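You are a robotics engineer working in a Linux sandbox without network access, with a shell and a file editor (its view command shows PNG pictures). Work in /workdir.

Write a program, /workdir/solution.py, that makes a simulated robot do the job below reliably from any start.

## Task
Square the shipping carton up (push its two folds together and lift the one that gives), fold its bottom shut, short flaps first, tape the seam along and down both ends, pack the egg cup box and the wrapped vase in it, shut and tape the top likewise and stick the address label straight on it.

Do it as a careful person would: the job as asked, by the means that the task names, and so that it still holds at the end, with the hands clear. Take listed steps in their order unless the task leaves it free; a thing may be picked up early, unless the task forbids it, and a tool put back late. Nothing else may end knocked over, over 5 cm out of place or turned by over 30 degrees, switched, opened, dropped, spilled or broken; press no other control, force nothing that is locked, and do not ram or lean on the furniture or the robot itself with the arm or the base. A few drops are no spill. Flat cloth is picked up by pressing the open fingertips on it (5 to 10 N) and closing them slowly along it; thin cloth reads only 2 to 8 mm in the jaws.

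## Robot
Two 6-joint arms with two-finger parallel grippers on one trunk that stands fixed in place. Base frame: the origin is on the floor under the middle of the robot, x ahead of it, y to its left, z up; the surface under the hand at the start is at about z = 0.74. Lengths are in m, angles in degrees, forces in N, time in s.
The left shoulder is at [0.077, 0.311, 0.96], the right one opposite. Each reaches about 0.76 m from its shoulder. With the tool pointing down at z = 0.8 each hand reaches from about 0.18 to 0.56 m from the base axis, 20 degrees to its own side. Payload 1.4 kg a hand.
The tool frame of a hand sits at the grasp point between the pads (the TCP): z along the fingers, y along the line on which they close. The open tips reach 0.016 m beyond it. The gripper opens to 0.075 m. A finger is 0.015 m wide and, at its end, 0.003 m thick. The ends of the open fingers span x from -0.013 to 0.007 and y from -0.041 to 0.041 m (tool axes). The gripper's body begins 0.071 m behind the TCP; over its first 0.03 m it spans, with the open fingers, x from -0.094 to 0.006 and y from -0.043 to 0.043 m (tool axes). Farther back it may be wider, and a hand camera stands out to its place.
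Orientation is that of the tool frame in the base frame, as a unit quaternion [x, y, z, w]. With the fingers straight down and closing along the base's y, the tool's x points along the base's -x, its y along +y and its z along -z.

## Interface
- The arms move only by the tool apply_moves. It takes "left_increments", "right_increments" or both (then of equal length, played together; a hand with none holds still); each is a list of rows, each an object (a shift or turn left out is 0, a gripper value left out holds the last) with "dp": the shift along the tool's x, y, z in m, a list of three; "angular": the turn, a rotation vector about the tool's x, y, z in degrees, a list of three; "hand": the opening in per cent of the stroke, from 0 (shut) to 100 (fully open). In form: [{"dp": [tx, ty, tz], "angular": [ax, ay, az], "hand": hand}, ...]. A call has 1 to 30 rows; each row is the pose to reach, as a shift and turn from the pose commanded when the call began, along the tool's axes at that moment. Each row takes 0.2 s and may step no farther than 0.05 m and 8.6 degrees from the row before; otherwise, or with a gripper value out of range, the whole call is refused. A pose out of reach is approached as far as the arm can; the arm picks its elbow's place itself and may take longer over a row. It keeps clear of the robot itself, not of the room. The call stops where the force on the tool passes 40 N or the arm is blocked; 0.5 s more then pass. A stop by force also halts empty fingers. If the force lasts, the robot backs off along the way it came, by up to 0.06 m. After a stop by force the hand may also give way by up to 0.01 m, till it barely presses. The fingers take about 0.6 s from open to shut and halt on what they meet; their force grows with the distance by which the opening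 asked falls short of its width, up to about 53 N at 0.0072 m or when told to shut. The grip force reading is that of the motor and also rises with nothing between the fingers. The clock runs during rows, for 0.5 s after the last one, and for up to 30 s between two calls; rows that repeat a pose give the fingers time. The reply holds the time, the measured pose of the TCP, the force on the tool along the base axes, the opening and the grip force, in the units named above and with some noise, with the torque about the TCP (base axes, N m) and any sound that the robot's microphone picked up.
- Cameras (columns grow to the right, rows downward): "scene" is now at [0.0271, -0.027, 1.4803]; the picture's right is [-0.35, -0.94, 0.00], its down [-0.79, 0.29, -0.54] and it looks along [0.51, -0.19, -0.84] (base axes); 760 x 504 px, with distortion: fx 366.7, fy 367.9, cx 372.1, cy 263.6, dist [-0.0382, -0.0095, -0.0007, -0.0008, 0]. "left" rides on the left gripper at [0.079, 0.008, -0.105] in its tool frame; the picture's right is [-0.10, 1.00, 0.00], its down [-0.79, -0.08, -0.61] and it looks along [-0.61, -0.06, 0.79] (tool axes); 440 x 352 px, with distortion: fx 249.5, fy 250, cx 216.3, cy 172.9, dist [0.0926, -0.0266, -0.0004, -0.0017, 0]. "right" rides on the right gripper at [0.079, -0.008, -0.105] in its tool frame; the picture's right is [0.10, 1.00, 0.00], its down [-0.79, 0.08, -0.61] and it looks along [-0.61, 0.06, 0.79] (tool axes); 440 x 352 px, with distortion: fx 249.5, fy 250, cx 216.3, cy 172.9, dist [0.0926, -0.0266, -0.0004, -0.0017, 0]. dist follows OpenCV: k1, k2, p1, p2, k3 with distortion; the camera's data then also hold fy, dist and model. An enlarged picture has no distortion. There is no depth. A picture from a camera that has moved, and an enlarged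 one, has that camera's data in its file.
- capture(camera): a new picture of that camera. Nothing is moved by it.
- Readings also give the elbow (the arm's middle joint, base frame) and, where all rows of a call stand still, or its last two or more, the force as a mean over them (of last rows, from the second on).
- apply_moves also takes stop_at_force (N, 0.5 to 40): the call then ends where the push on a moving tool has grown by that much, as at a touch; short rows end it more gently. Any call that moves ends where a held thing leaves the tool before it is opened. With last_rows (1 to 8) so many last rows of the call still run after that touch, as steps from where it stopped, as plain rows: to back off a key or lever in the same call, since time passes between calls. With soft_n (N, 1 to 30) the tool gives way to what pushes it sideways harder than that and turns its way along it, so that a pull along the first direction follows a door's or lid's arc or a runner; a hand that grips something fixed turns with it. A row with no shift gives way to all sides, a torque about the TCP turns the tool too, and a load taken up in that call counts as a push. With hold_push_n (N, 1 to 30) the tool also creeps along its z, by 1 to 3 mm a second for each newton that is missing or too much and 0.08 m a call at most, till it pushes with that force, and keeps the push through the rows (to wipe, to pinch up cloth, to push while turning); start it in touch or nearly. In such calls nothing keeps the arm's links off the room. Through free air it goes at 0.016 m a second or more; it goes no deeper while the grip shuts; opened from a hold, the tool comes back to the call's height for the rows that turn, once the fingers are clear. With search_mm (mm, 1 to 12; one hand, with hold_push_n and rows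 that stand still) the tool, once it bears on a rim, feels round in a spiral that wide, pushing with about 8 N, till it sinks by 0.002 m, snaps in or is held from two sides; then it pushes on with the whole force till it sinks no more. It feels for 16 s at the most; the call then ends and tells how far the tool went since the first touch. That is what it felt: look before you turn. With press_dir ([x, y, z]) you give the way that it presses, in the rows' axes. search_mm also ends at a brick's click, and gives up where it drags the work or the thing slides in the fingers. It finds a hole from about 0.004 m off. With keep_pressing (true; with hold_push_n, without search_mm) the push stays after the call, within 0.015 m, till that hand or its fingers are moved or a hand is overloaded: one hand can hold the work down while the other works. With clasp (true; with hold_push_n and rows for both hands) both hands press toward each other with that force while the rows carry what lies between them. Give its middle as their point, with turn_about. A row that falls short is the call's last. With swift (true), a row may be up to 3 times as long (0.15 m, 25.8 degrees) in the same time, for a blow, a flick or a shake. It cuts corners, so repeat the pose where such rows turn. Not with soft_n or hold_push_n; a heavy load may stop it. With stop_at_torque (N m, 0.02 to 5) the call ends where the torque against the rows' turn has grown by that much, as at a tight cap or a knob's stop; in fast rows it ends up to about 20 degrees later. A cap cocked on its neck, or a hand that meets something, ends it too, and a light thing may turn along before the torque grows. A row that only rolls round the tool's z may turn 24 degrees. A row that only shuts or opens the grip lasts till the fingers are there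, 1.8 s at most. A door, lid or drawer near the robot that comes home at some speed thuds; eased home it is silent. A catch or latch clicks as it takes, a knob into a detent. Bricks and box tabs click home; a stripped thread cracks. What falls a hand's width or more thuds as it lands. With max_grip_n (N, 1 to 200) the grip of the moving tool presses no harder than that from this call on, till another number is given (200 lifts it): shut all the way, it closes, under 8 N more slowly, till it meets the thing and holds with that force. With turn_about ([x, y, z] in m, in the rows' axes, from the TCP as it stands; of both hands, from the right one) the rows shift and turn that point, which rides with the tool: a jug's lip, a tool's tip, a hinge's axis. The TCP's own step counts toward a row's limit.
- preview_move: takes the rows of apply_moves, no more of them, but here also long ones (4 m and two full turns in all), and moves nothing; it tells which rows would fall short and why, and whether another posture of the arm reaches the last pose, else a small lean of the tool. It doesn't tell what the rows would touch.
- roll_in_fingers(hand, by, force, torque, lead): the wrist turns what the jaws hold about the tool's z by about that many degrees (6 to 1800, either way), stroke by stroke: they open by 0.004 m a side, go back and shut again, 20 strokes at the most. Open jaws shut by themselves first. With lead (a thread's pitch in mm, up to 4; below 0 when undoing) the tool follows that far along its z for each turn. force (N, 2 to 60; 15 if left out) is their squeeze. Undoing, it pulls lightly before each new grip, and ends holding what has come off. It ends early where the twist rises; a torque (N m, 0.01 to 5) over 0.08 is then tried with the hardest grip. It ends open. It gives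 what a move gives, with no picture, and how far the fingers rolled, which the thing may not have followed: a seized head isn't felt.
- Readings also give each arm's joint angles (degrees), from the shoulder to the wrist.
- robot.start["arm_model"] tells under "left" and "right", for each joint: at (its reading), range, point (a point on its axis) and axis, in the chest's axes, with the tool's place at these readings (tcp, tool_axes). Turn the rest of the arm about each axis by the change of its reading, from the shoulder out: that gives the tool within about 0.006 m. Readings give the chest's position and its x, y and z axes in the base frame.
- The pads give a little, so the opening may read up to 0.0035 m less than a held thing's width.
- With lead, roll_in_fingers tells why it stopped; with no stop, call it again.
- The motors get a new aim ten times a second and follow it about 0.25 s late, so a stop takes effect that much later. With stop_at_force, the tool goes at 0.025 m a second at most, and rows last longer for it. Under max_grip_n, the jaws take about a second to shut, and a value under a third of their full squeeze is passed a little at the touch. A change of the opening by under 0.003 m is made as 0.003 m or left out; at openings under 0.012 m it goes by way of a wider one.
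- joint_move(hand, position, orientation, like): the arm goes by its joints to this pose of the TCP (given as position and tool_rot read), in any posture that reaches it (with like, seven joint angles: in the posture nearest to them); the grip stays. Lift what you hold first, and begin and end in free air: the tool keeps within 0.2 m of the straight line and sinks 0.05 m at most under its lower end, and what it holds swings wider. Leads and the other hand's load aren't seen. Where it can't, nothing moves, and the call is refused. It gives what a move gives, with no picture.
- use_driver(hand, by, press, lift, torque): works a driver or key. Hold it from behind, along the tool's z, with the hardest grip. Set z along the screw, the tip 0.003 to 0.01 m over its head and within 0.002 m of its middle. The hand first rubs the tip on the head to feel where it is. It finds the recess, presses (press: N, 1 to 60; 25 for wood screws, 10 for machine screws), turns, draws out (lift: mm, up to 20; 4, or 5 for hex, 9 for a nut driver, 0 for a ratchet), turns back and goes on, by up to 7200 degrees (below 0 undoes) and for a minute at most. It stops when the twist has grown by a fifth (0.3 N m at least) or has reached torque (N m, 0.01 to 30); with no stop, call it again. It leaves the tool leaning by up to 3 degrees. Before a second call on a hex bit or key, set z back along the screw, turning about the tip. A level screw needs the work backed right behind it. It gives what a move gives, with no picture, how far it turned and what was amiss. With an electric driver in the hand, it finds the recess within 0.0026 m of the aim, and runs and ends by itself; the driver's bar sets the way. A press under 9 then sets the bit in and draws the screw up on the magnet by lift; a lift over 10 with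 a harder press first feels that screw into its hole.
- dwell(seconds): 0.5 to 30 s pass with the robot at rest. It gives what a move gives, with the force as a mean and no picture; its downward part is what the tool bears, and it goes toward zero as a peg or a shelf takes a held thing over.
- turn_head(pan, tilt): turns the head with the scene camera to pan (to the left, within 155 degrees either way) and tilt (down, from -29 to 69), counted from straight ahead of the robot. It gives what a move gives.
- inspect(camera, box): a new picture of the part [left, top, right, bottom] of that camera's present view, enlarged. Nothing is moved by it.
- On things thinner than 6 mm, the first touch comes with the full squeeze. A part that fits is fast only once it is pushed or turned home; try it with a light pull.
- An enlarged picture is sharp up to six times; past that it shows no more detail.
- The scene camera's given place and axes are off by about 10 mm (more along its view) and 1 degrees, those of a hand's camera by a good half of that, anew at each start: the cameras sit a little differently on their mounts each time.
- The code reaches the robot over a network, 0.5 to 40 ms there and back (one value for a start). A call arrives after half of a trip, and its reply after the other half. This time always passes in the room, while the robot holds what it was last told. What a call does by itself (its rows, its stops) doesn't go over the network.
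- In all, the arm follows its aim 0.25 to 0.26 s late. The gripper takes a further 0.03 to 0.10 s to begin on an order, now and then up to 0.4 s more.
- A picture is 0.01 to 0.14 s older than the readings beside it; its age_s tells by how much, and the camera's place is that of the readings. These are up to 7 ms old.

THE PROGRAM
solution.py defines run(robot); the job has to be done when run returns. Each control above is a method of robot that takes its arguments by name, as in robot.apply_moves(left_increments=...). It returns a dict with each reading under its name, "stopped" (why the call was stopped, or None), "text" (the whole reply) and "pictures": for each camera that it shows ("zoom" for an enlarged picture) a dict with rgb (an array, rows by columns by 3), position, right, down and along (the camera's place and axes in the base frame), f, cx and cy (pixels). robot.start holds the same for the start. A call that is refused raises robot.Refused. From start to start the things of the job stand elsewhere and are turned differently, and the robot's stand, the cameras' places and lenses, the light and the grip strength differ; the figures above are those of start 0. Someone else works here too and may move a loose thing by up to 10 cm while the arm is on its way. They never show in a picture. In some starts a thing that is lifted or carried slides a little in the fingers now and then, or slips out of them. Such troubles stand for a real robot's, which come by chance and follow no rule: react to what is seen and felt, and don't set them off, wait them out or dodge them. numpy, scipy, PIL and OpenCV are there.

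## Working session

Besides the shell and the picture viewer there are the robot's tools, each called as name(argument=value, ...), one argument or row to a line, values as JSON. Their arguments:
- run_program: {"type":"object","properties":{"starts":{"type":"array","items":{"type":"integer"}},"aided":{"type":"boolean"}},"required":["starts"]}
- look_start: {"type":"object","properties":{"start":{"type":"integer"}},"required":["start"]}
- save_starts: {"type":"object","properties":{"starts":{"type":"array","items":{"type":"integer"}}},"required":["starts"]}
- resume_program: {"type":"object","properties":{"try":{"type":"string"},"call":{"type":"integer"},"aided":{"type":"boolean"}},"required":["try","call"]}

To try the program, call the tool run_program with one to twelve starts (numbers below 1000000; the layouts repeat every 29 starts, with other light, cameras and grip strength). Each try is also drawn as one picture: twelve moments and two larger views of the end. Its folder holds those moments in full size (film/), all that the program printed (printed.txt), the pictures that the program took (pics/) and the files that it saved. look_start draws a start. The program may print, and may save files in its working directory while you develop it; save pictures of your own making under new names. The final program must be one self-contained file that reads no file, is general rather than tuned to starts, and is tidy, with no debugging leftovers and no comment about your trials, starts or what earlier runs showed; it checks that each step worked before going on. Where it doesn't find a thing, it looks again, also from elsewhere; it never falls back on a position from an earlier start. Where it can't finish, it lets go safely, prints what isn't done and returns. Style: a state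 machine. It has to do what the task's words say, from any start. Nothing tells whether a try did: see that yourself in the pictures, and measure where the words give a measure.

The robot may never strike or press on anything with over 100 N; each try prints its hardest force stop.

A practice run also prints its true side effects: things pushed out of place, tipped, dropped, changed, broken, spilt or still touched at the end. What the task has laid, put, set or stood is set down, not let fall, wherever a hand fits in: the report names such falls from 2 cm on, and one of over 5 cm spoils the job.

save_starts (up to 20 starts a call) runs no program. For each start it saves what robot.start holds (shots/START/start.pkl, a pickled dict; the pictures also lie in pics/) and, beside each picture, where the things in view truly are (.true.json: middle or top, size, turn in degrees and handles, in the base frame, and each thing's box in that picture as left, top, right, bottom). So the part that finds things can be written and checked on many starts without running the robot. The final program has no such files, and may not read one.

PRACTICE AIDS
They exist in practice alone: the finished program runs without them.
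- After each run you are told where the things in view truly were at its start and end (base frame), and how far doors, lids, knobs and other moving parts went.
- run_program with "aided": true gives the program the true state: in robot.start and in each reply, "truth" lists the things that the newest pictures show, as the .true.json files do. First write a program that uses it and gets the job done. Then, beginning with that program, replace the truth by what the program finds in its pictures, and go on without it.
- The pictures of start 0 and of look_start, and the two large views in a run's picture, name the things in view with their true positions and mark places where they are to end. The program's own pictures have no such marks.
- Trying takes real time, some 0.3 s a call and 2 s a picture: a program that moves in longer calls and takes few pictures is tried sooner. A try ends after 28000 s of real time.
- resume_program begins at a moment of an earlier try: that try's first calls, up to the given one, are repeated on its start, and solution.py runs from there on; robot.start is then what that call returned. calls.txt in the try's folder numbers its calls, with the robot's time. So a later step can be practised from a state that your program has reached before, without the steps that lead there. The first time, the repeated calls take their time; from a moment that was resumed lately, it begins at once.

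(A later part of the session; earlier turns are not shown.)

```bash
cd /workdir; cat dev/src/70_tape.py
```

```text
# ------------------------------------------------------------------------------- skills: taping

def lower_tip(width):
    return np.array([0, -width / 2, 0.016])


def at_handle(gun, tilt):
    """The open hand across the gun's handle, its lower fingertip down by the table."""
    point = gun.at(HeldGun.OUT, 0.016 + 0.014 * sin(tilt), 0.013 - 0.014 * cos(tilt))
    return Goal(point, frame(sin(tilt) * gun.ey - cos(tilt) * Z, x=-gun.ex), OPEN, at=lower_tip(OPEN))


def handle_tilt(arm, gun, room=5):
    """The least tilt at which the hand reaches the handle, or None.

    Up to 35 degrees, the handle turns flat in the jaws when it is lifted.
    """
    for tilt in range(31, 36):
        goal = at_handle(gun, tilt)
        if arm.room(goal.point, goal.axes, goal.at) >= room:
            return tilt
    return None


def pull_within_reach(arm, gun):
    """The shift and turn of the gun that bring its handle within reach."""
    way = unit((arm.base - gun.point) * (1, 1, 0))
    for far in np.arange(0.02, 0.075, 0.01):
        turn = np.clip(wrap(yaw_of(way) + 85 - gun.yaw), -280 * far, 0)
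        if handle_tilt(arm, Gun(*(gun.point + far * way)[:2], gun.yaw + turn), room=20):
            break
    return far * way, turn


def check_gun(eyes, gun):
    """Make sure, with the camera of the hand above it, that the gun still lies there."""
    seen = eyes.measure_gun(gun, eyes.picture(eyes.rig.right))
    if not seen or not seen.near(gun, 0.025, 10):
        raise GunMoved("the tape gun is no longer there")


def drag_gun(rig, eyes, gun, shift, turn):
    """Press a fingertip on the roll and slide the gun; pressed off its middle, it turns as it goes."""
    arm, way = rig.right, unit(shift)
    shift = shift + 0.01 * way
    aside = np.clip(turn / (7000 * norm(shift)), -0.04, 0.04) * np.cross(way, Z)
    outward = unit((gun.point - arm.base) * (1, 1, 0))
    lead = shift if way @ outward > 0 else 0
    goal = arm.first_in_reach([Goal(gun.at(0.004, 0, Gun.TOP) + aside + along * way + lead,
                                    aim(yaw_of(outward), pitch, 90), at=TIP)
                               for along in (-0.022, 0.022, 0.032) for pitch in range(55, 19, -5)], room=4)

    def tip(part, up=0.0, press=0.0, pull=0.0):
        point = goal.point - lead + part * shift + up * (Z - outward / 2)
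        return {arm: Goal(point, goal.axes, 0, pull * way - press * Z, TIP)}

    rig.fly(tip(0, 0.08))
    check_gun(eyes, gun)
    rig.move(tip(0, 0.02))
    rig.settle(arm)
    rig.move(tip(0), tip(0, 0, 7), speed=0.04)
    rig.track(*[tip(part, 0, 7, 3.3) for part in (0.5, 1, 1)], speed=0.04, bearing=True)
    rig.move(tip(1, 0, 7))
    rig.relax()
    rig.move(tip(1), tip(1, 0.08), speed=0.08)
    rig.rest(arm)


def leave_handle(rig, gun):
    arm = rig.right
    point = np.maximum(arm.at(lower_tip(0.04)), (-1, -1, TABLE + 0.004))
    rig.move(*[{arm: Goal(point, width=width, at=lower_tip(width))} for width in (0.045, 0.055, 0.065, OPEN)],
             speed=0.03, max_grip_n=200)
    rig.move(*[{arm: Goal(arm.aimed() - back * gun.ey + up * Z)}
               for back, up in ((0.02, 0.012), (0.05, 0.085), (0.13, 0.18))], speed=0.1)
    rig.rest(arm)


def lift_gun(rig, eyes, gun, tilt):
    arm, goal = rig.right, at_handle(gun, tilt)

    def short_of(back, up):
        return {arm: Goal(goal.point - back * gun.ey + up * Z, goal.axes, OPEN, at=goal.at)}

    rig.fly({arm: Goal([0.5, -0.38, 0.98], aim(0, 45), OPEN)}, short_of(0.055, 0.09))
    check_gun(eyes, gun)
    rig.move(short_of(0.025, 0.022), speed=0.1)
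    rig.settle(arm)
    rig.track(short_of(0.02, 0.004), short_of(0.01, 0.001), short_of(0, 0), tries=2, within=0.003, speed=0.04)
    rig.move(*[{arm: Goal(goal.point, width=width, push=-3 * Z, at=lower_tip(width))}
               for width in (0.066, 0.057, 0.048, 0.042)], speed=0.02)
    rig.jaws(arm, 0)
    if not 0.016 < arm.width < 0.048:
        leave_handle(rig, gun)
        raise Trouble("the fingers missed the tape gun's handle")
    start = arm.aimed()
    arm.carry(3.7, np.array([0.085, -0.018, 0.005]), Goal([0.5, -0.25, 1.05], aim(40, 0)))
    rig.go(arm, start + 0.07 * Z - 0.025 * gun.ey, speed=0.06)
    if arm.width > 0.03:
        rig.go(arm, start + 0.004 * Z, speed=0.04)
        arm.carry()
        leave_handle(rig, gun)
        raise Trouble("the tape gun's handle does not turn flat in the jaws")
    rig.go(arm, start + 0.15 * Z - 0.07 * gun.ey, speed=0.08)
    rig.rest(arm)


def on_edge(held, place, tilt, angle):
    """The pose of the hand, tilted by `tilt`, when the gun stands by `angle` on the edge of its roll."""
    handle = held.axes.T @ -held.origin + (0, Gun.RADIUS, Gun.MIDDLE)
    return (place.at(0, -Gun.RADIUS) + rot(place.ex, angle) @ rot(Z, place.yaw) @ handle,
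            rot(place.ex, tilt) @ rot(Z, place.yaw) @ held.axes.T)


def laying_tilt(arm, held, place):
    """The least tilt at which the hand can lay the gun here and open, or None."""
    for tilt in range(31, 47, 3):
        point, axes = on_edge(held, place, tilt, 0)
        if arm.room(point + 0.02 * place.ey, axes) >= 6:
            return tilt
    return None


def lay_gun(rig, held, place, tilt):
    """Stand the gun on the edge of its roll, let it sink onto its side and let go."""
    arm = rig.right

    def tilted(angle, up=0.0, back=0.0, **more):
        point, axes = on_edge(held, place, tilt, angle)
        point[2] = max(point[2], TABLE + Gun.MIDDLE - 0.004)
        return {arm: Goal(point - back * place.ey + up * Z, axes, **more)}

    rig.relax()
    rig.fly({arm: Goal([0.45, -0.3, 1.08], aim(30, 0))}, tilted(tilt, 0.1, 0.03))
    rig.settle(arm)
    rig.move(tilted(tilt, 0.035), speed=0.06)
    rig.settle(arm)
    rig.move(tilted(tilt, 0.012), speed=0.03)
    arm.carry()
    arm.relax()
    rig.move(tilted(tilt, 0.005, push=Z), speed=0.03)
    rig.jaws(arm, 0, force=6)
    rig.move(tilted(tilt / 2, push=0.5 * Z), tilted(0), speed=0.03)
    leave_handle(rig, place)


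class Taping:
    """Rolls tape up the carton's far end, along the seam and down the near end, feeling for the edges.

    The left hand holds the long flaps down, first ahead of the roller and then behind it.
    Each stage goes on from where the roller is, so that it can be taken up again after a stop.
    """

    RADIUS, START = 0.0125, -0.048

    def __init__(self, rig, box, held):
        self.rig, self.box, self.held = rig, box, held
        self.holding, self.top, self.whole = 0, None, True

    def roller(self, along, up, lean=0, ahead=0.0, down=0.0):
        """The roller's axle along the seam and above it, the gun leaning ahead and pushing.

        Down the near end the hand also pitches, which keeps the wrist off its stop.
        """
        box, pitch = self.box, np.interp(up, (-0.075, -0.02), (6, 0)) * (along < 0)
        return {self.rig.right: Goal(box.at(along, 0, box.high + 0.001 + up),
                                     aim(box.yaw + 90, pitch, -lean) @ self.held.swing.T,
                                     push=-ahead * box.ex - down * Z, at=self.held.roller)}

    def where(self):
        offset = self.rig.right.at(self.held.roller) - self.box.at(up=self.box.high + 0.001)
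        return offset @ self.box.ex, offset[2]

    def roll(self, *legs, speed=0.03):
        self.rig.track(*legs, speed=speed, turn=20, bearing=True)

    def lay(self, pose, steps, rips):
        """Roll through the steps after the first, and over all again if too little tape is heard to unroll."""
        self.rig.heard("rip")
        for way in (steps[1:], [*steps[::-1], *steps[1:]]):
            self.roll(*[pose(step) for step in way], speed=0.04)
            rips -= self.rig.heard("rip")
            if rips <= 0:
                return
        self.whole = False

    def hold(self, along, across, axes, width, force):
        rig, arm, point = self.rig, self.rig.left, self.box.at(along, across, self.box.high + 0.003)
        rig.go(arm, point + 0.075 * Z, axes, width, at=TIP)
        rig.track({arm: Goal(point + 0.04 * Z, at=TIP)})
        rig.settle(arm)
        self.holding = force
        rig.move({arm: Goal(point + 0.015 * Z, at=TIP)}, {arm: Goal(point, push=-force * Z, at=TIP)}, speed=0.04)

    def hold_again(self):
        self.holding *= 0.8
        self.rig.go(self.rig.left, push=-self.holding * Z, at=TIP)

    def unhold(self):
        arm, self.holding = self.rig.left, 0
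        self.rig.move({arm: Goal(at=TIP)}, {arm: Goal(arm.aimed() + 0.04 * Z)})
        arm.relax()

    def approach(self):
        self.hold(-0.05, 0, aim(self.box.yaw, 56), 0.045, 14)
        self.rig.move(self.roller(0.155, 0.04), by_joints=True)
        self.rig.settle(self.rig.right)

    def find_the_end(self):
        rig, wall = self.rig, LONG / 2 + 0.003 + self.RADIUS
        rig.track(self.roller(wall + 0.03, self.START), speed=0.08)
        rig.settle(rig.right)
        rig.move(self.roller(wall, self.START), self.roller(wall, self.START, 0, 4), speed=0.03)
        self.roll(self.roller(self.where()[0], self.START, 0, 4.5))
        if abs(self.where()[0] - wall) > 0.025:
            raise Trouble("the roller does not find the carton's end")

    def up_the_end(self):
        wall, start = self.where()
        for up in (up for up in (-0.036, -0.024, *np.arange(-0.012, 0.05, 0.005)) if up > start):
            self.roll(self.roller(wall, up, 0, 4.5))
            if self.where()[0] < wall - 0.008:
                break
        along, up = wall - 0.033, max(self.where()[1], self.RADIUS)
        self.rig.right.relax()
        self.rig.move(self.roller(along, up), speed=0.05)
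        self.rig.settle(self.rig.right, within=0.006)
        self.rig.move(self.roller(along, up, 0, 0, 3), self.roller(along, up, 0, 0, 7), speed=0.03)

    def along_the_seam(self):
        def pose(along):
            return self.roller(along, up, np.interp(along, (-0.083, 0.015), (50, 0)), 0, 7)

        box, axes, (start, up) = self.box, aim(self.box.yaw - 40, 48), self.where()
        if start > 0.04:
            self.lay(pose, (start + 0.008, 0.06, 0.037, 0.015), 1)
        self.unhold()
        self.rig.go(self.rig.left, box.at(0.02, 0.2, box.high + 0.06), axes, 0, at=TIP)
        if start > -0.05:
            self.lay(pose, (0.03, -0.01, -0.035, -0.06, -0.083), 3)
        self.hold(0.04, 0.02, axes, 0, 12)

    def over_the_edge(self):
        rig = self.rig
        edge, top = self.where()
        rig.move(self.roller(edge, top, 55, 0, 4))
        for along in np.arange(edge - 0.006, -0.16, -0.006):
            self.roll(self.roller(along, top, 55, 0, 4))
            if self.where()[1] < top - 0.009:
                break
        along = self.where()[0] - 0.003
        rig.move(self.roller(along, top - 0.02, 55, 0, 2), self.roller(along, top - 0.028, 55, -1, 1),
                 self.roller(along, top - 0.028, 55, -4.5), speed=0.03)
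        if self.where()[1] > top - 0.02:
            raise Trouble("the roller does not get over the carton's edge")
        self.top = top - self.RADIUS

    def down_the_end(self):
        """Roll down the near end, and lean the gun back till its blade takes the tape."""
        def pose(depth):
            return self.roller(along, self.top - depth, 56, -5)

        rig, along, leans = self.rig, self.where()[0], (50, 44, 38, 32, 26)
        rig.heard("snap")
        self.lay(pose, (0.008, 0.016, 0.03, 0.044), 1)
        for depth in (0.052, 0.059, 0.066):
            self.roll(pose(depth))
            if rig.heard("snap"):
                leans = leans[:3]
                break
        (along, up), bias = self.where(), rig.right.bias
        for lean in leans:
            self.roll(self.roller(along, up, lean, -5))
            if rig.heard("snap"):
                break
        rig.right.bias = bias
        rig.move(self.roller(along, up, lean), self.roller(along - 0.04, up + 0.01, lean), speed=0.04)

    def lift_off(self):
        rig = self.rig
        self.unhold()
        rig.go(rig.left, rig.left.aimed() + 0.15 * Y + 0.04 * Z)
        rig.rest(rig.left)
        rig.move(self.roller(self.where()[0], 0.06, 20), speed=0.1)
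        rig.rest(rig.right)
```

```bash
cd /workdir; cat dev/src/10_geometry.py dev/src/20_arm.py
```

```text
"""Square up, tape, pack and label a shipping carton with two arms.

The file holds, in this order: geometry, a model of the soft arms, the layer that moves them,
vision (shapes fitted to colour outlines), the handling skills and the state machine of the job.
Lengths are in metres, angles in degrees, forces in newtons, all in the robot's base frame.
"""
import collections
import contextlib
import enum
import itertools
import re

import cv2
import numpy as np
from scipy.optimize import least_squares, minimize
from scipy.spatial.transform import Rotation

X, Y, Z = np.eye(3)
TABLE = 0.74


class Trouble(Exception):
    """A step did not go as planned."""


class GunMoved(Trouble):
    """The tape gun is no longer where it was seen, though the robot has not touched it."""


# ------------------------------------------------------------------------------------ geometry

def sin(angle):
    return np.sin(np.radians(angle))


def cos(angle):
    return np.cos(np.radians(angle))


def atan2(y, x):
    return np.degrees(np.arctan2(y, x))


def wrap(angle, period=360):
    return (angle + period / 2) % period - period / 2


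def norm(vector):
    return float(np.linalg.norm(vector))


def unit(vector):
    return np.asarray(vector, float) / norm(vector)


def heading(yaw):
    """The level unit vector at this yaw."""
    return np.array([cos(yaw), sin(yaw), 0.0])


def yaw_of(vector):
    return atan2(vector[1], vector[0])


def at_height(point, z):
    return np.array([point[0], point[1], z])


def rot(axis, angle):
    x, y, z = unit(axis)
    cross = np.array([[0, -z, y], [z, 0, -x], [-y, x, 0]])
    return np.eye(3) + sin(angle) * cross + (1 - cos(angle)) * cross @ cross


def rotvec(matrix):
    return Rotation.from_matrix(matrix).as_rotvec(degrees=True)


def turned(vector):
    return Rotation.from_rotvec(vector, degrees=True).as_matrix()


def angle_between(first, second):
    return norm(rotvec(first @ second.T))


def frame(z, x=None, y=None):
    """Axes with this z, and with x or y as near as can be to the one given."""
    z = unit(z)
    if x is None:
        x = np.cross(y, z)
    x = unit(x - z * (z @ x))
    return np.column_stack([x, np.cross(z, x), z])


FORWARD = frame(X, x=-Z)


def aim(yaw, pitch, roll=0):
    """Tool axes pointing along yaw and down by pitch; without roll the jaws are level."""
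    return rot(Z, yaw) @ rot(Y, pitch) @ rot(X, roll) @ FORWARD


# ---------------------------------------------------------------------------------------- arms

TCP = np.zeros(3)
TIP = np.array([0, 0, 0.016])
OPEN = 0.075


class Arm:
    """Kinematics and give of one arm, and what it was last told.

    Joints: base yaw, shoulder, elbow, wrist pitch, wrist yaw, roll.  They are springs with
    friction, so the pose sent leads the pose wanted by the deflection that the wanted push, the
    load and the friction need, plus a bias learnt from the readings.
    """

    UPPER, FORE, FORE_OFFSET, WRIST, TOOL, TOOL_OFFSET, SHOULDER = (
        0.264, 0.245, 0.06, 0.074, 0.1664, 0.044, 0.02)
    STIFFNESS = np.radians([80, 80, 80, 10, 10, 10.0])
    FRICTION = np.array([0.2, 1.0, 0.7, 0.8, 0.75, 0.75])

    def __init__(self, name):
        self.name = name
        self.side = 1 if name == "left" else -1
        self.base = self.read_base = np.array([0.06, 0.3 * self.side, 0.96])
        self.offsets = np.zeros(6)
        inward, outward = 100, 140
        self.low = np.array([-(inward if self.side > 0 else outward), -88, 21, -88, -88, -118.0])
        self.high = np.array([outward if self.side > 0 else inward, 118, 175, 88, 88, 118.0])
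        self.adrift = False
        self.carry()

    def carry(self, weight=0.0, at=TCP, rests=None):
        """Note the weight that the hand carries, and where it rests with it."""
        self.weight, self.weight_at = weight, at
        self.rests = rests or Goal([0.33, 0.36 * self.side, 1.0], aim(-10 * self.side, 55))

    def read(self, reply):
        self.posture = j = reply[f"{self.name}_joint angles"]
        side = self.side
        self.reading = (np.array(reply[f"{self.name}_position"]),
                        np.array([-side * j[0], j[1], j[3], j[4], side * (j[5] - 90), -side * j[6]]))
        self.joints = self.reading[1] + self.offsets
        self.position, self.axes = self.true_pose(self.reading)
        self.width = reply[f"{self.name}_width"]

    def read_pose(self, q):
        """The tool's pose as the robot reckons it from these joint readings."""
        position, axes = self.pose_at(q)
        return position - self.base + self.read_base, axes

    def true_pose(self, reading):
        position, q = reading
        true_position, axes = self.pose_at(q + self.offsets)
        return position + true_position - self.read_pose(q)[0], axes

    def calibrate(self, offsets, error):
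        """Set how far the joints are off their readings, and the TCP when it points down."""
        q = np.array([-8 * self.side, 30, 85, 65, 0, 0])
        self.offsets = offsets
        self.base = self.read_base + error + self.pose_at(q)[0] - self.pose_at(q + offsets)[0]

    def stay(self):
        """Want the pose that the tool has, and no push."""
        self.wanted = self.pose_at(self.joints)
        self.wrench, self.drag, self.bias = np.zeros((3, 6))
        self.joints_before, self.leaves_from, self.short_move = self.joints, None, False

    def increments(self, rows):
        """Rows of joint angles and openings in the form that the robot takes."""
        position, axes = self.read_pose(self.sent)
        steps = []
        for q, width in rows:
            pose = self.read_pose(q)
            steps.append({"dp": (axes.T @ (pose[0] - position)).tolist(),
                          "angular": rotvec(axes.T @ pose[1]).tolist()})
            if width is not None:
                steps[-1]["hand"] = float(np.clip(100 * width / OPEN, 0, 100))
        return steps

    def relax(self):
        """Forget the bias that was learnt in touch with something."""
        self.bias = np.zeros(6)

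    def at(self, point):
        """Where a point of the tool is."""
        return self.position + self.axes @ point

    def aimed(self, point=TCP):
        """Where a point of the tool is wanted."""
        return self.wanted[0] + self.wanted[1] @ point

    def lag(self, point=TCP):
        return self.aimed(point) - self.at(point)

    def chain(self, q):
        """The tool's pose, a point on each joint's axis, and these axes."""
        axes = rot(Z, q[0])
        across, shoulder = axes[:, 1], self.base + self.SHOULDER * axes[:, 0]
        axes = axes @ rot(Y, q[1])
        elbow = shoulder + self.UPPER * axes[:, 2]
        axes = axes @ rot(Y, q[2] - 90)
        wrist = elbow + axes @ [self.FORE, 0, self.FORE_OFFSET]
        axes = axes @ rot(Y, q[3])
        hand, up = wrist + self.WRIST * axes[:, 0], axes[:, 2]
        axes = axes @ rot(Z, q[4]) @ rot(X, q[5])
        pose = hand + axes @ [self.TOOL, 0, -self.TOOL_OFFSET], axes @ FORWARD
        return (pose, np.array([self.base, shoulder, elbow, wrist, hand, hand]),
                np.array([Z, across, across, across, up, axes[:, 0]]))

    def pose_at(self, q):
        return self.chain(q)[0]

    def solve(self, position, axes):
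        """The joint angles of a tool pose, or None beyond the arm's length."""
        hand = position - self.TOOL * axes[:, 2] - self.TOOL_OFFSET * axes[:, 0] - self.base
        base_yaw = yaw_of(hand)
        _, y, z = (rot(Z, -base_yaw) @ axes).T
        wrist_yaw = atan2(z[1], np.hypot(z[0], z[2]))
        pitch = wrap(atan2(-z[2], z[0]) - 60) + 60
        y = rot(Z, -wrist_yaw) @ rot(Y, -pitch) @ y
        out = norm(hand[:2]) - self.SHOULDER - self.WRIST * cos(pitch)
        up = hand[2] + self.WRIST * sin(pitch)
        fore = np.hypot(self.FORE, self.FORE_OFFSET)
        bend = (out ** 2 + up ** 2 - self.UPPER ** 2 - fore ** 2) / (2 * self.UPPER * fore)
        if abs(bend) > 1:
            return None
        bend = np.degrees(np.arccos(bend))
        shoulder = atan2(out, up) - atan2(fore * sin(bend), self.UPPER + fore * cos(bend))
        elbow = bend + atan2(self.FORE_OFFSET, self.FORE)
        return np.array([base_yaw, shoulder, elbow, pitch + 90 - shoulder - elbow, wrist_yaw,
                         atan2(y[2], y[1])])

    def joints_for(self, position, axes):
        q = self.solve(position, axes)
        if q is None:
            raise Trouble(f"the {self.name} hand cannot reach {np.round(position, 2)}")
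        return q

    def room(self, point, axes, at=TCP):
        """How far the joints are from their limits and the trunk with this tool point there."""
        q = self.solve(point - axes @ at, axes)
        if q is None:
            return -90
        q = q - self.offsets
        return min((q - self.low).min(), (self.high - q).min(), q[2] - 26,
                   max(69 + self.side * q[0], 35 - q[1]))

    def first_in_reach(self, goals, room=5):
        for goal in goals:
            if self.room(goal.point, goal.axes, goal.at) >= room:
                return goal
        raise Trouble(f"the {self.name} hand cannot reach {np.round(goal.point, 2)}")

    def torques(self, q, wrench):
        (position, _), points, axes = self.chain(q)
        return np.cross(axes, position - points) @ wrench[:3] + axes @ wrench[3:]

    def deflection(self, q, wrench):
        """How far the joints give under the load and under this push of the tool."""
        lift = self.weight * Z
        load = np.r_[lift, np.cross(self.pose_at(q)[1] @ self.weight_at, lift)]
        return self.torques(q, wrench + load) / self.STIFFNESS

    def learn(self, bearing=False, gain=0.8):
        """Split what the joints trail into friction and bias.

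        While the tool is bearing on something, nothing is learnt along its push.
        """
        q = self.joints
        lag = self.sent + self.offsets - q - self.deflection(q, self.wrench)
        step = q - self.joints_before
        if not self.short_move:
            step = np.where(np.abs(self.drag) > 0.99, self.drag, 0)
        moving = gain * (lag - self.FRICTION * np.sign(step) - self.bias)
        stuck = np.clip(self.bias, lag - self.FRICTION, lag + self.FRICTION) - self.bias
        change = np.where(np.abs(step) > 0.3, moving, stuck)
        if bearing and self.wrench.any():
            torques = self.torques(q, self.wrench)
            give = torques / self.STIFFNESS
            along = give * (torques @ change) / (torques @ give)
            change, lag = change - along, lag - along
        self.bias = self.bias + change
        self.drag = np.clip((lag - self.bias) / self.FRICTION, -1, 1)
        self.joints_before, self.leaves_from, self.short_move = q, q, True

    def links(self):
        """The light-coloured links as (end, end, radius)."""
        _, (_, shoulder, elbow, wrist, hand, _), _ = self.chain(self.joints)
        return [(shoulder, elbow, 0.07), (elbow, wrist, 0.075), (wrist, hand, 0.05)]


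class Goal:
    """Where a point of the tool goes, the tool's axes and opening there, and its push.

    Whatever is None stays as it is.
    """

    def __init__(self, point=None, axes=None, width=None, push=(0, 0, 0), at=TCP):
        self.point, self.axes, self.width, self.at = point, axes, width, np.asarray(at, float)
        self.push = None if push is None else np.asarray(push, float)
```

```bash
cd /workdir; cat dev/src/30_rig.py dev/src/45_things.py
```

```text
# -------------------------------------------------------------------------------------- motion

class Rig:
    """Moves both arms along legs; a leg is a dict that gives some arms a Goal each."""

    ROW_TIME, ROWS, ROW_SHIFT, ROW_TURN, ROW_FORCE = 0.2, 30, 0.046, 8, 4
    ASTRAY = 0.075

    def __init__(self, robot):
        self.robot = robot
        self.left, self.right = self.arms = Arm("left"), Arm("right")
        self.sounds = collections.Counter()
        for arm in self.arms:
            arm.read(robot.start)
            arm.sent = arm.reading[1]
            arm.stay()

    def call(self, name, **arguments):
        try:
            reply = getattr(self.robot, name)(**arguments)
        except self.robot.Refused as refusal:
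            raise Trouble(f"{name} was refused: {refusal}") from refusal
        if "left_position" in reply:
            for arm in self.arms:
                arm.read(reply)
        for line in re.findall(r"heard:(.*)", reply.get("text", "")):
            self.sounds.update(re.findall(r"\w+", line))
        return reply

    def heard(self, sound):
        """How often this sound came since the last time of asking."""
        return self.sounds.pop(sound, 0)

    def wait(self, seconds):
        self.call("dwell", seconds=seconds)

    def move(self, *legs, speed=0.15, turn=35, by_joints=False, **options):
        """Play the legs one after the other, in straight lines or by the joints."""
        arms = [arm for arm in self.arms if any(arm in leg for leg in legs)]
        rows = {arm: [] for arm in arms}
        plan = {arm: (arm.wanted, arm.wrench) for arm in arms}
        for leg in legs:
            paths = {arm: Path(arm, *plan[arm], leg.get(arm, Goal(push=None)), by_joints)
                     for arm in arms}
            count = max(path.rows_needed(speed, turn) for path in paths.values())
            for arm, path in paths.items():
                rows[arm] += [path.row(i / count) for i in range(1, count + 1)]
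                plan[arm] = path.end, path.wrenches[1]
        commands = {arm: self._lead(arm, rows[arm]) for arm in arms}
        for arm in arms:
            arm.wanted, arm.wrench = plan[arm]
        self._send(self._spread(commands), options)
        for arm in arms:
            if norm(arm.lag()) > self.ASTRAY:
                raise Trouble(f"the {arm.name} hand is held off its way")

    @staticmethod
    def _lead(arm, rows):
        """The joint angles to send so that the soft joints come to those wanted."""
        last = arm.joints_for(*arm.wanted) if arm.leaves_from is None else arm.leaves_from
        arm.leaves_from, commands = None, []
        for q, wrench, width in rows:
            arm.drag, last = np.clip(arm.drag + (q - last) / 0.4, -1, 1), q
            led = q + arm.deflection(q, wrench) + arm.FRICTION * arm.drag + arm.bias
            commands.append((np.clip(led - arm.offsets, arm.low + 1, arm.high - 1), width))
        return commands

    def _spread(self, commands):
        """The commands with more rows put in where a step is too long."""
        last = {arm: arm.sent for arm in commands}
        spread = {arm: [] for arm in commands}
        for row in zip(*commands.values()):
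            parts = 1
            for arm, (q, _) in zip(commands, row):
                start, end = arm.pose_at(last[arm]), arm.pose_at(q)
                parts = max(parts, int(np.ceil(max(norm(end[0] - start[0]) / self.ROW_SHIFT,
                                                   angle_between(start[1], end[1]) / self.ROW_TURN))))
            for arm, (q, width) in zip(commands, row):
                spread[arm] += [(part, width) for part in np.linspace(last[arm], q, parts + 1)[1:]]
                last[arm] = q
        return spread

    def _send(self, commands, options):
        """Send the commands, so many rows a call.

        Empty fingers that were astride something also count as having lost it; they go on.
        """
        while any(commands.values()):
            increments = {f"{arm.name}_increments": arm.increments(rows[:self.ROWS])
                          for arm, rows in commands.items()}
            for arm, rows in commands.items():
                arm.joints_before, arm.short_move = arm.joints, len(rows) <= 6
                arm.sent = rows[:self.ROWS][-1][0]
            reply = self.call("apply_moves", **increments, **options)
            stopped = reply["stopped"]
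            if not stopped:
                for arm, rows in commands.items():
                    self._check_reached(arm, len(rows[:self.ROWS]), reply["text"])
                commands = {arm: rows[self.ROWS:] for arm, rows in commands.items()}
                continue
            for arm in self.arms:
                arm.sent, arm.adrift = arm.reading[1], True
            lost = re.search(r"row (\d+).*held thing left", stopped)
            if not lost or any(arm.weight for arm in commands):
                for arm in self.arms:
                    arm.stay()
                raise Trouble(f"the move was stopped: {stopped}")
            commands = self._spread({arm: rows[int(lost[1]) - 1:] for arm, rows in commands.items()})

    def _check_reached(self, arm, last_row, text):
        short = re.search(rf"{arm.name} hand out of reach[^:]*:([^(]*)(.*)", text)
        if short and (str(last_row) in re.findall(r"\d+", short[1]) or "other arm" in short[2]):
            arm.sent, arm.adrift = arm.reading[1], True
            self.anchor(arm)
            raise Trouble(f"the {arm.name} arm is in the robot's own way")

    def go(self, arm, *goal, speed=0.15, turn=35, **more):
        """Move one arm in a straight line."""
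        self.move({arm: Goal(*goal, **more)}, speed=speed, turn=turn)

    def fly(self, *legs):
        """Move briskly through free air, by the joints."""
        self.move(*legs, speed=0.22, turn=40, by_joints=True)

    def jaws(self, arm, width, force=200):
        self.move({arm: Goal(width=width, push=None)}, max_grip_n=force)

    def settle(self, *arms, within=0.003):
        """Take up what the arms are still off their goals."""
        for _ in range(3):
            off = [arm for arm in arms
                   if norm(arm.lag()) > within or angle_between(arm.wanted[1], arm.axes) > 1.5]
            if not off:
                return
            for arm in off:
                arm.learn()
            self.move({arm: Goal(push=None) for arm in off})

    def track(self, *legs, tries=1, within=0.005, bearing=False, **pace):
        """Play the legs one call each, learning from each call what the joints trail."""
        for leg in legs:
            for _ in range(tries):
                for arm in leg:
                    arm.learn(bearing)
                self.move(leg, **pace)
                if all(norm(arm.lag(goal.at)) < within for arm, goal in leg.items()):
                    break

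    def relax(self):
        for arm in self.arms:
            arm.relax()

    def rest(self, *arms):
        """Bring these hands (or both) up beside the work."""
        self.relax()
        self.fly({arm: arm.rests for arm in arms or self.arms})
        for arm in arms or self.arms:
            arm.adrift |= norm(arm.lag()) > 0.025
            self.anchor(arm)

    def anchor(self, arm):
        """After a stop, what the arm was last told is known only roughly: tell it anew."""
        if arm.adrift:
            position, axes = arm.read_pose(arm.sent)
            position = position + arm.reading[0] - arm.read_pose(arm.reading[1])[0]
            self.call("joint_move", hand=arm.name, position=position.tolist(), like=list(arm.posture),
                      orientation=Rotation.from_matrix(axes).as_quat().tolist())
            arm.adrift = False

    def aside(self, *arms):
        """Swing these hands (or both) out of the head's view."""
        self.fly({arm: Goal([0.21, 0.56 * arm.side, 1.0], aim(60 * arm.side, 55))
                  for arm in arms or self.arms})

    def ease(self):
        """Stop pushing where the hands are, and note what is no longer between the fingers."""
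        for arm in self.arms:
            arm.stay()
            if arm.width < 0.012:
                arm.carry()
        self.move({arm: Goal() for arm in self.arms})

    def withdraw(self):
        """Let go of what is not being carried, back the hands off and rest them."""
        for arm in self.arms:
            if not arm.weight and arm.width > 0.0008:
                self.jaws(arm, min(arm.width + 0.015, OPEN))
        for back, up in ((0.02, 0.02), (0.02, 0.07), (0.01, 0.08)):
            for arm in self.arms:
                point = arm.aimed() - back * (not arm.weight) * arm.wanted[1][:, 2] + up * Z
                if point[2] < 1.1 and arm.room(point, arm.wanted[1]) > 0:
                    self.go(arm, point, speed=0.08)
        self.rest()


class Path:
    """One arm's part of a leg."""

    def __init__(self, arm, start, wrench, goal, by_joints):
        self.arm, self.start, self.goal, self.by_joints = arm, start, goal, by_joints
        axes = start[1] if goal.axes is None else goal.axes
        begin = start[0] + start[1] @ goal.at
        self.points = begin, begin if goal.point is None else np.asarray(goal.point, float)
        self.end = self.points[1] - axes @ goal.at, axes
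        self.joints = arm.joints_for(*start), arm.joints_for(*self.end)
        self.turn = rotvec(axes @ start[1].T)
        self.wrenches = wrench, (wrench if goal.push is None
                                 else np.r_[goal.push, np.cross(axes @ goal.at, goal.push)])

    def rows_needed(self, speed, turn):
        shift = max(norm(self.end[0] - self.start[0]), norm(self.points[1] - self.points[0]))
        angle = max(norm(self.turn), self.by_joints * np.abs(self.joints[1] - self.joints[0]).max())
        force = np.abs(self.wrenches[1] - self.wrenches[0])[:3].max()
        rows = max(shift / speed / Rig.ROW_TIME, angle / turn / Rig.ROW_TIME, force / Rig.ROW_FORCE)
        return max(1, int(np.ceil(rows - 1e-6)))

    def row(self, part):
        """Joint angles, wrench and opening this far along."""
        def between(ends):
            return ends[0] + (ends[1] - ends[0]) * part

        if self.by_joints:
            q = between(self.joints)
        else:
            axes = turned(self.turn * part) @ self.start[1]
            q = self.arm.joints_for(between(self.points) - axes @ self.goal.at, axes)
        return q, between(self.wrenches), self.goal.width


# ------------------------------------------------------------------------ the things of the job

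LONG, SHORT, HEIGHT, FLAP, CARD = 0.2, 0.14, 0.106, 0.07, 0.0037


def cuboid(centre, axes, size, chamfer=0.0):
    signs = np.array(list(itertools.product((-1, 1), repeat=3)))
    halves = np.asarray(size) / 2 - chamfer * (1 - np.eye(3))
    return centre + np.vstack([signs * half for half in halves]) @ axes.T


class Placed:
    """Something on the table: a point of it, its yaw and its level axes ex and ey."""

    def __init__(self, x, y, yaw):
        self.point, self.yaw = np.array([x, y, TABLE]), yaw
        self.ex, self.ey = heading(yaw), heading(yaw + 90)

    def at(self, along=0.0, across=0.0, up=0.0):
        return self.point + along * self.ex + across * self.ey + up * Z

    def toward(self, other, part):
        """The place this part of the way to another one."""
        point = self.point + part * (other.point - self.point)
        return Placed(*point[:2], self.yaw + part * wrap(other.yaw - self.yaw))

    def near(self, other, shift, turn):
        return norm(other.point - self.point) < shift and abs(wrap(other.yaw - self.yaw)) < turn


class Tube(Placed):
    """The carton lying on its front wall, flat or opened by `angle`.

    Its point is the middle of the fold that stays on the table; ex runs over the front wall to
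    the other fold and the bottom flaps lie toward -ey.
    """

    def __init__(self, x, y, yaw, angle=2):
        super().__init__(x, y, yaw)
        self.angle = angle
        self.centre = self.at((LONG + SHORT * cos(angle)) / 2)

    def shape(self):
        side = cos(self.angle) * self.ex + sin(self.angle) * Z
        fold, walls, flaps = self.at(up=CARD), [], []
        for way, length in ((self.ex, LONG), (side, SHORT), (-self.ex, LONG), (-side, SHORT)):
            outer = fold + CARD * np.cross(self.ey, way)
            for part, more, half in ((walls, 0.002, HEIGHT / 2), (flaps, -0.002, HEIGHT / 2 + FLAP)):
                part += [outer + along * way + across * self.ey
                         for along in (-more, length + more) for across in (-half, half)]
            fold = fold + length * way
        return [walls, flaps]


class Box(Placed):
    """The standing carton, with its long walls along ex and its front wall toward -ey.

    `high` is the height of the upper hinges.  The upper flaps (short at -ex and +ex, long at -ey
    and +ey) are folded in by `flaps`, and the short walls are out of square by `skew`.
    """

    ON_FLAPS, ON_BOTTOM = 0.179, 0.110

    def __init__(self, x, y, yaw, high, skew=0.0, flaps=(0, 0, 0, 0)):
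        super().__init__(x, y, yaw)
        self.high, self.skew, self.flaps = high, skew, tuple(flaps)

    def changed(self, place=None, flaps=None):
        place = place or self
        return Box(*place.point[:2], place.yaw, self.high, self.skew, flaps or self.flaps)

    def shape(self):
        along, across = (LONG / 2 + 0.002) * self.ex, (SHORT / 2 + 0.002) * heading(self.yaw + 90 + self.skew)
        parts = [[self.at(up=up) + a * along + b * across
                  for up in (0, self.high) for a in (-1, 1) for b in (-1, 1)]]
        hinges = ((-along, across), (along, across), (-across, along), (across, along))
        for (out, half), angle in zip(hinges, self.flaps):
            way = cos(angle) * Z - sin(angle) * unit(out)
            parts.append([self.at(up=self.high) + out + end * 0.97 * half + r * way
                          for end in (-1, 1) for r in (0, FLAP)])
        return parts


Ware = collections.namedtuple("Ware", "name colour size chamfer")
EGG_BOX = Ware("egg cup box", PINK, (0.1, 0.054, 0.046), 0.0)
VASE = Ware("wrapped vase", MINT, (0.125, 0.046, 0.044), 0.007)


class Item(Placed):
    """One of the wares, lying with its length along ex."""

    def __init__(self, ware, x, y, yaw, floor=0.0):
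        super().__init__(x, y, yaw)
        self.ware, self.centre = ware, self.at(up=floor + ware.size[2] / 2)

    def shape(self):
        return [cuboid(self.centre, rot(Z, self.yaw), self.ware.size, self.ware.chamfer)]


class Label(Placed):
    """The address label, its red band toward ex; it bends in three strips."""

    LENGTH, WIDTH, STRIP, ON_FEEDER = 0.114, 0.076, 0.038, 0.075

    def __init__(self, x, y, yaw, high=ON_FEEDER):
        super().__init__(x, y, yaw)
        self.centre = self.at(up=high)

    def shape(self):
        return [cuboid(self.centre, rot(Z, self.yaw), (self.LENGTH, self.WIDTH, 0))]

    def feeder_corners(self):
        return cuboid(self.at(0.026), rot(Z, self.yaw), (0.118, 0.12, 0))


class HeldLabel:
    """The label between the fingers of a hand that is rolled by `roll`.

    It lies `aside` of them, reaches `deep` into them, is turned by `twist` and droops at each crease.
    """

    DEEP = 0.014

    def __init__(self, roll, aside=0.0, deep=DEEP, twist=0.0, droop=0.0):
        self.roll, self.values, self.face = roll, (aside, deep, twist, droop), np.sign(roll) * Y
        self.twist = rot(self.face, twist)
        self.edge = TIP + self.twist @ (aside * X - deep * Z)
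        self.crease = self.edge + Label.STRIP * self.twist[:, 2]

    def shape(self, arm):
        angles = self.values[3] * np.arange(3)[:, None]
        strips = Label.STRIP * (cos(angles) * self.twist[:, 2] - sin(angles) * self.face)
        ends, half = self.edge + np.cumsum([TCP, *strips], axis=0), Label.WIDTH / 2 * self.twist[:, 0]
        return [[arm.at(end + side * half) for end in ends[first:first + 2] for side in (-1, 1)]
                for first in range(3)]


class Gun(Placed):
    """The tape gun lying on its side; its point is under the roll and its handle runs along ex."""

    RADIUS, MIDDLE, TOP = 0.055, 0.029, 0.054
    ROLLER = np.array([-0.106, 0.061, 0])
    HUB = np.array([0.038 * heading(a) + 0.025 * Z for a in range(0, 360, 20)])
    HANDLE = cuboid(np.array([0.129, 0.026, 0]), np.eye(3), (0.118, 0.02, 0.032), 0.002)

    @classmethod
    def red_parts(cls, origin, axes):
        return [origin + part @ axes.T for part in (cls.HUB, cls.HANDLE)]

    def __init__(self, x, y, yaw):
        super().__init__(x, y, yaw)
        self.centre = self.at(0.035, 0.009)

    def shape(self):
        return self.red_parts(self.at(up=self.MIDDLE), rot(Z, self.yaw))


class HeldGun:
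    """The tape gun in the tool's axes: how far out its roll is, how deep it sits, how it has swung."""

    OUT = 0.095

    def __init__(self, out=OUT, deep=0.0, swing=0.0):
        self.values, self.swing = (out, deep, swing), rot(Y, swing)
        self.origin, self.axes = deep * Z + self.swing @ (out, -0.024, 0), self.swing @ np.diag([-1, 1, -1])
        self.roller = self.origin + self.axes @ Gun.ROLLER

    def shape(self, arm):
        return Gun.red_parts(arm.at(self.origin), arm.axes @ self.axes)
```

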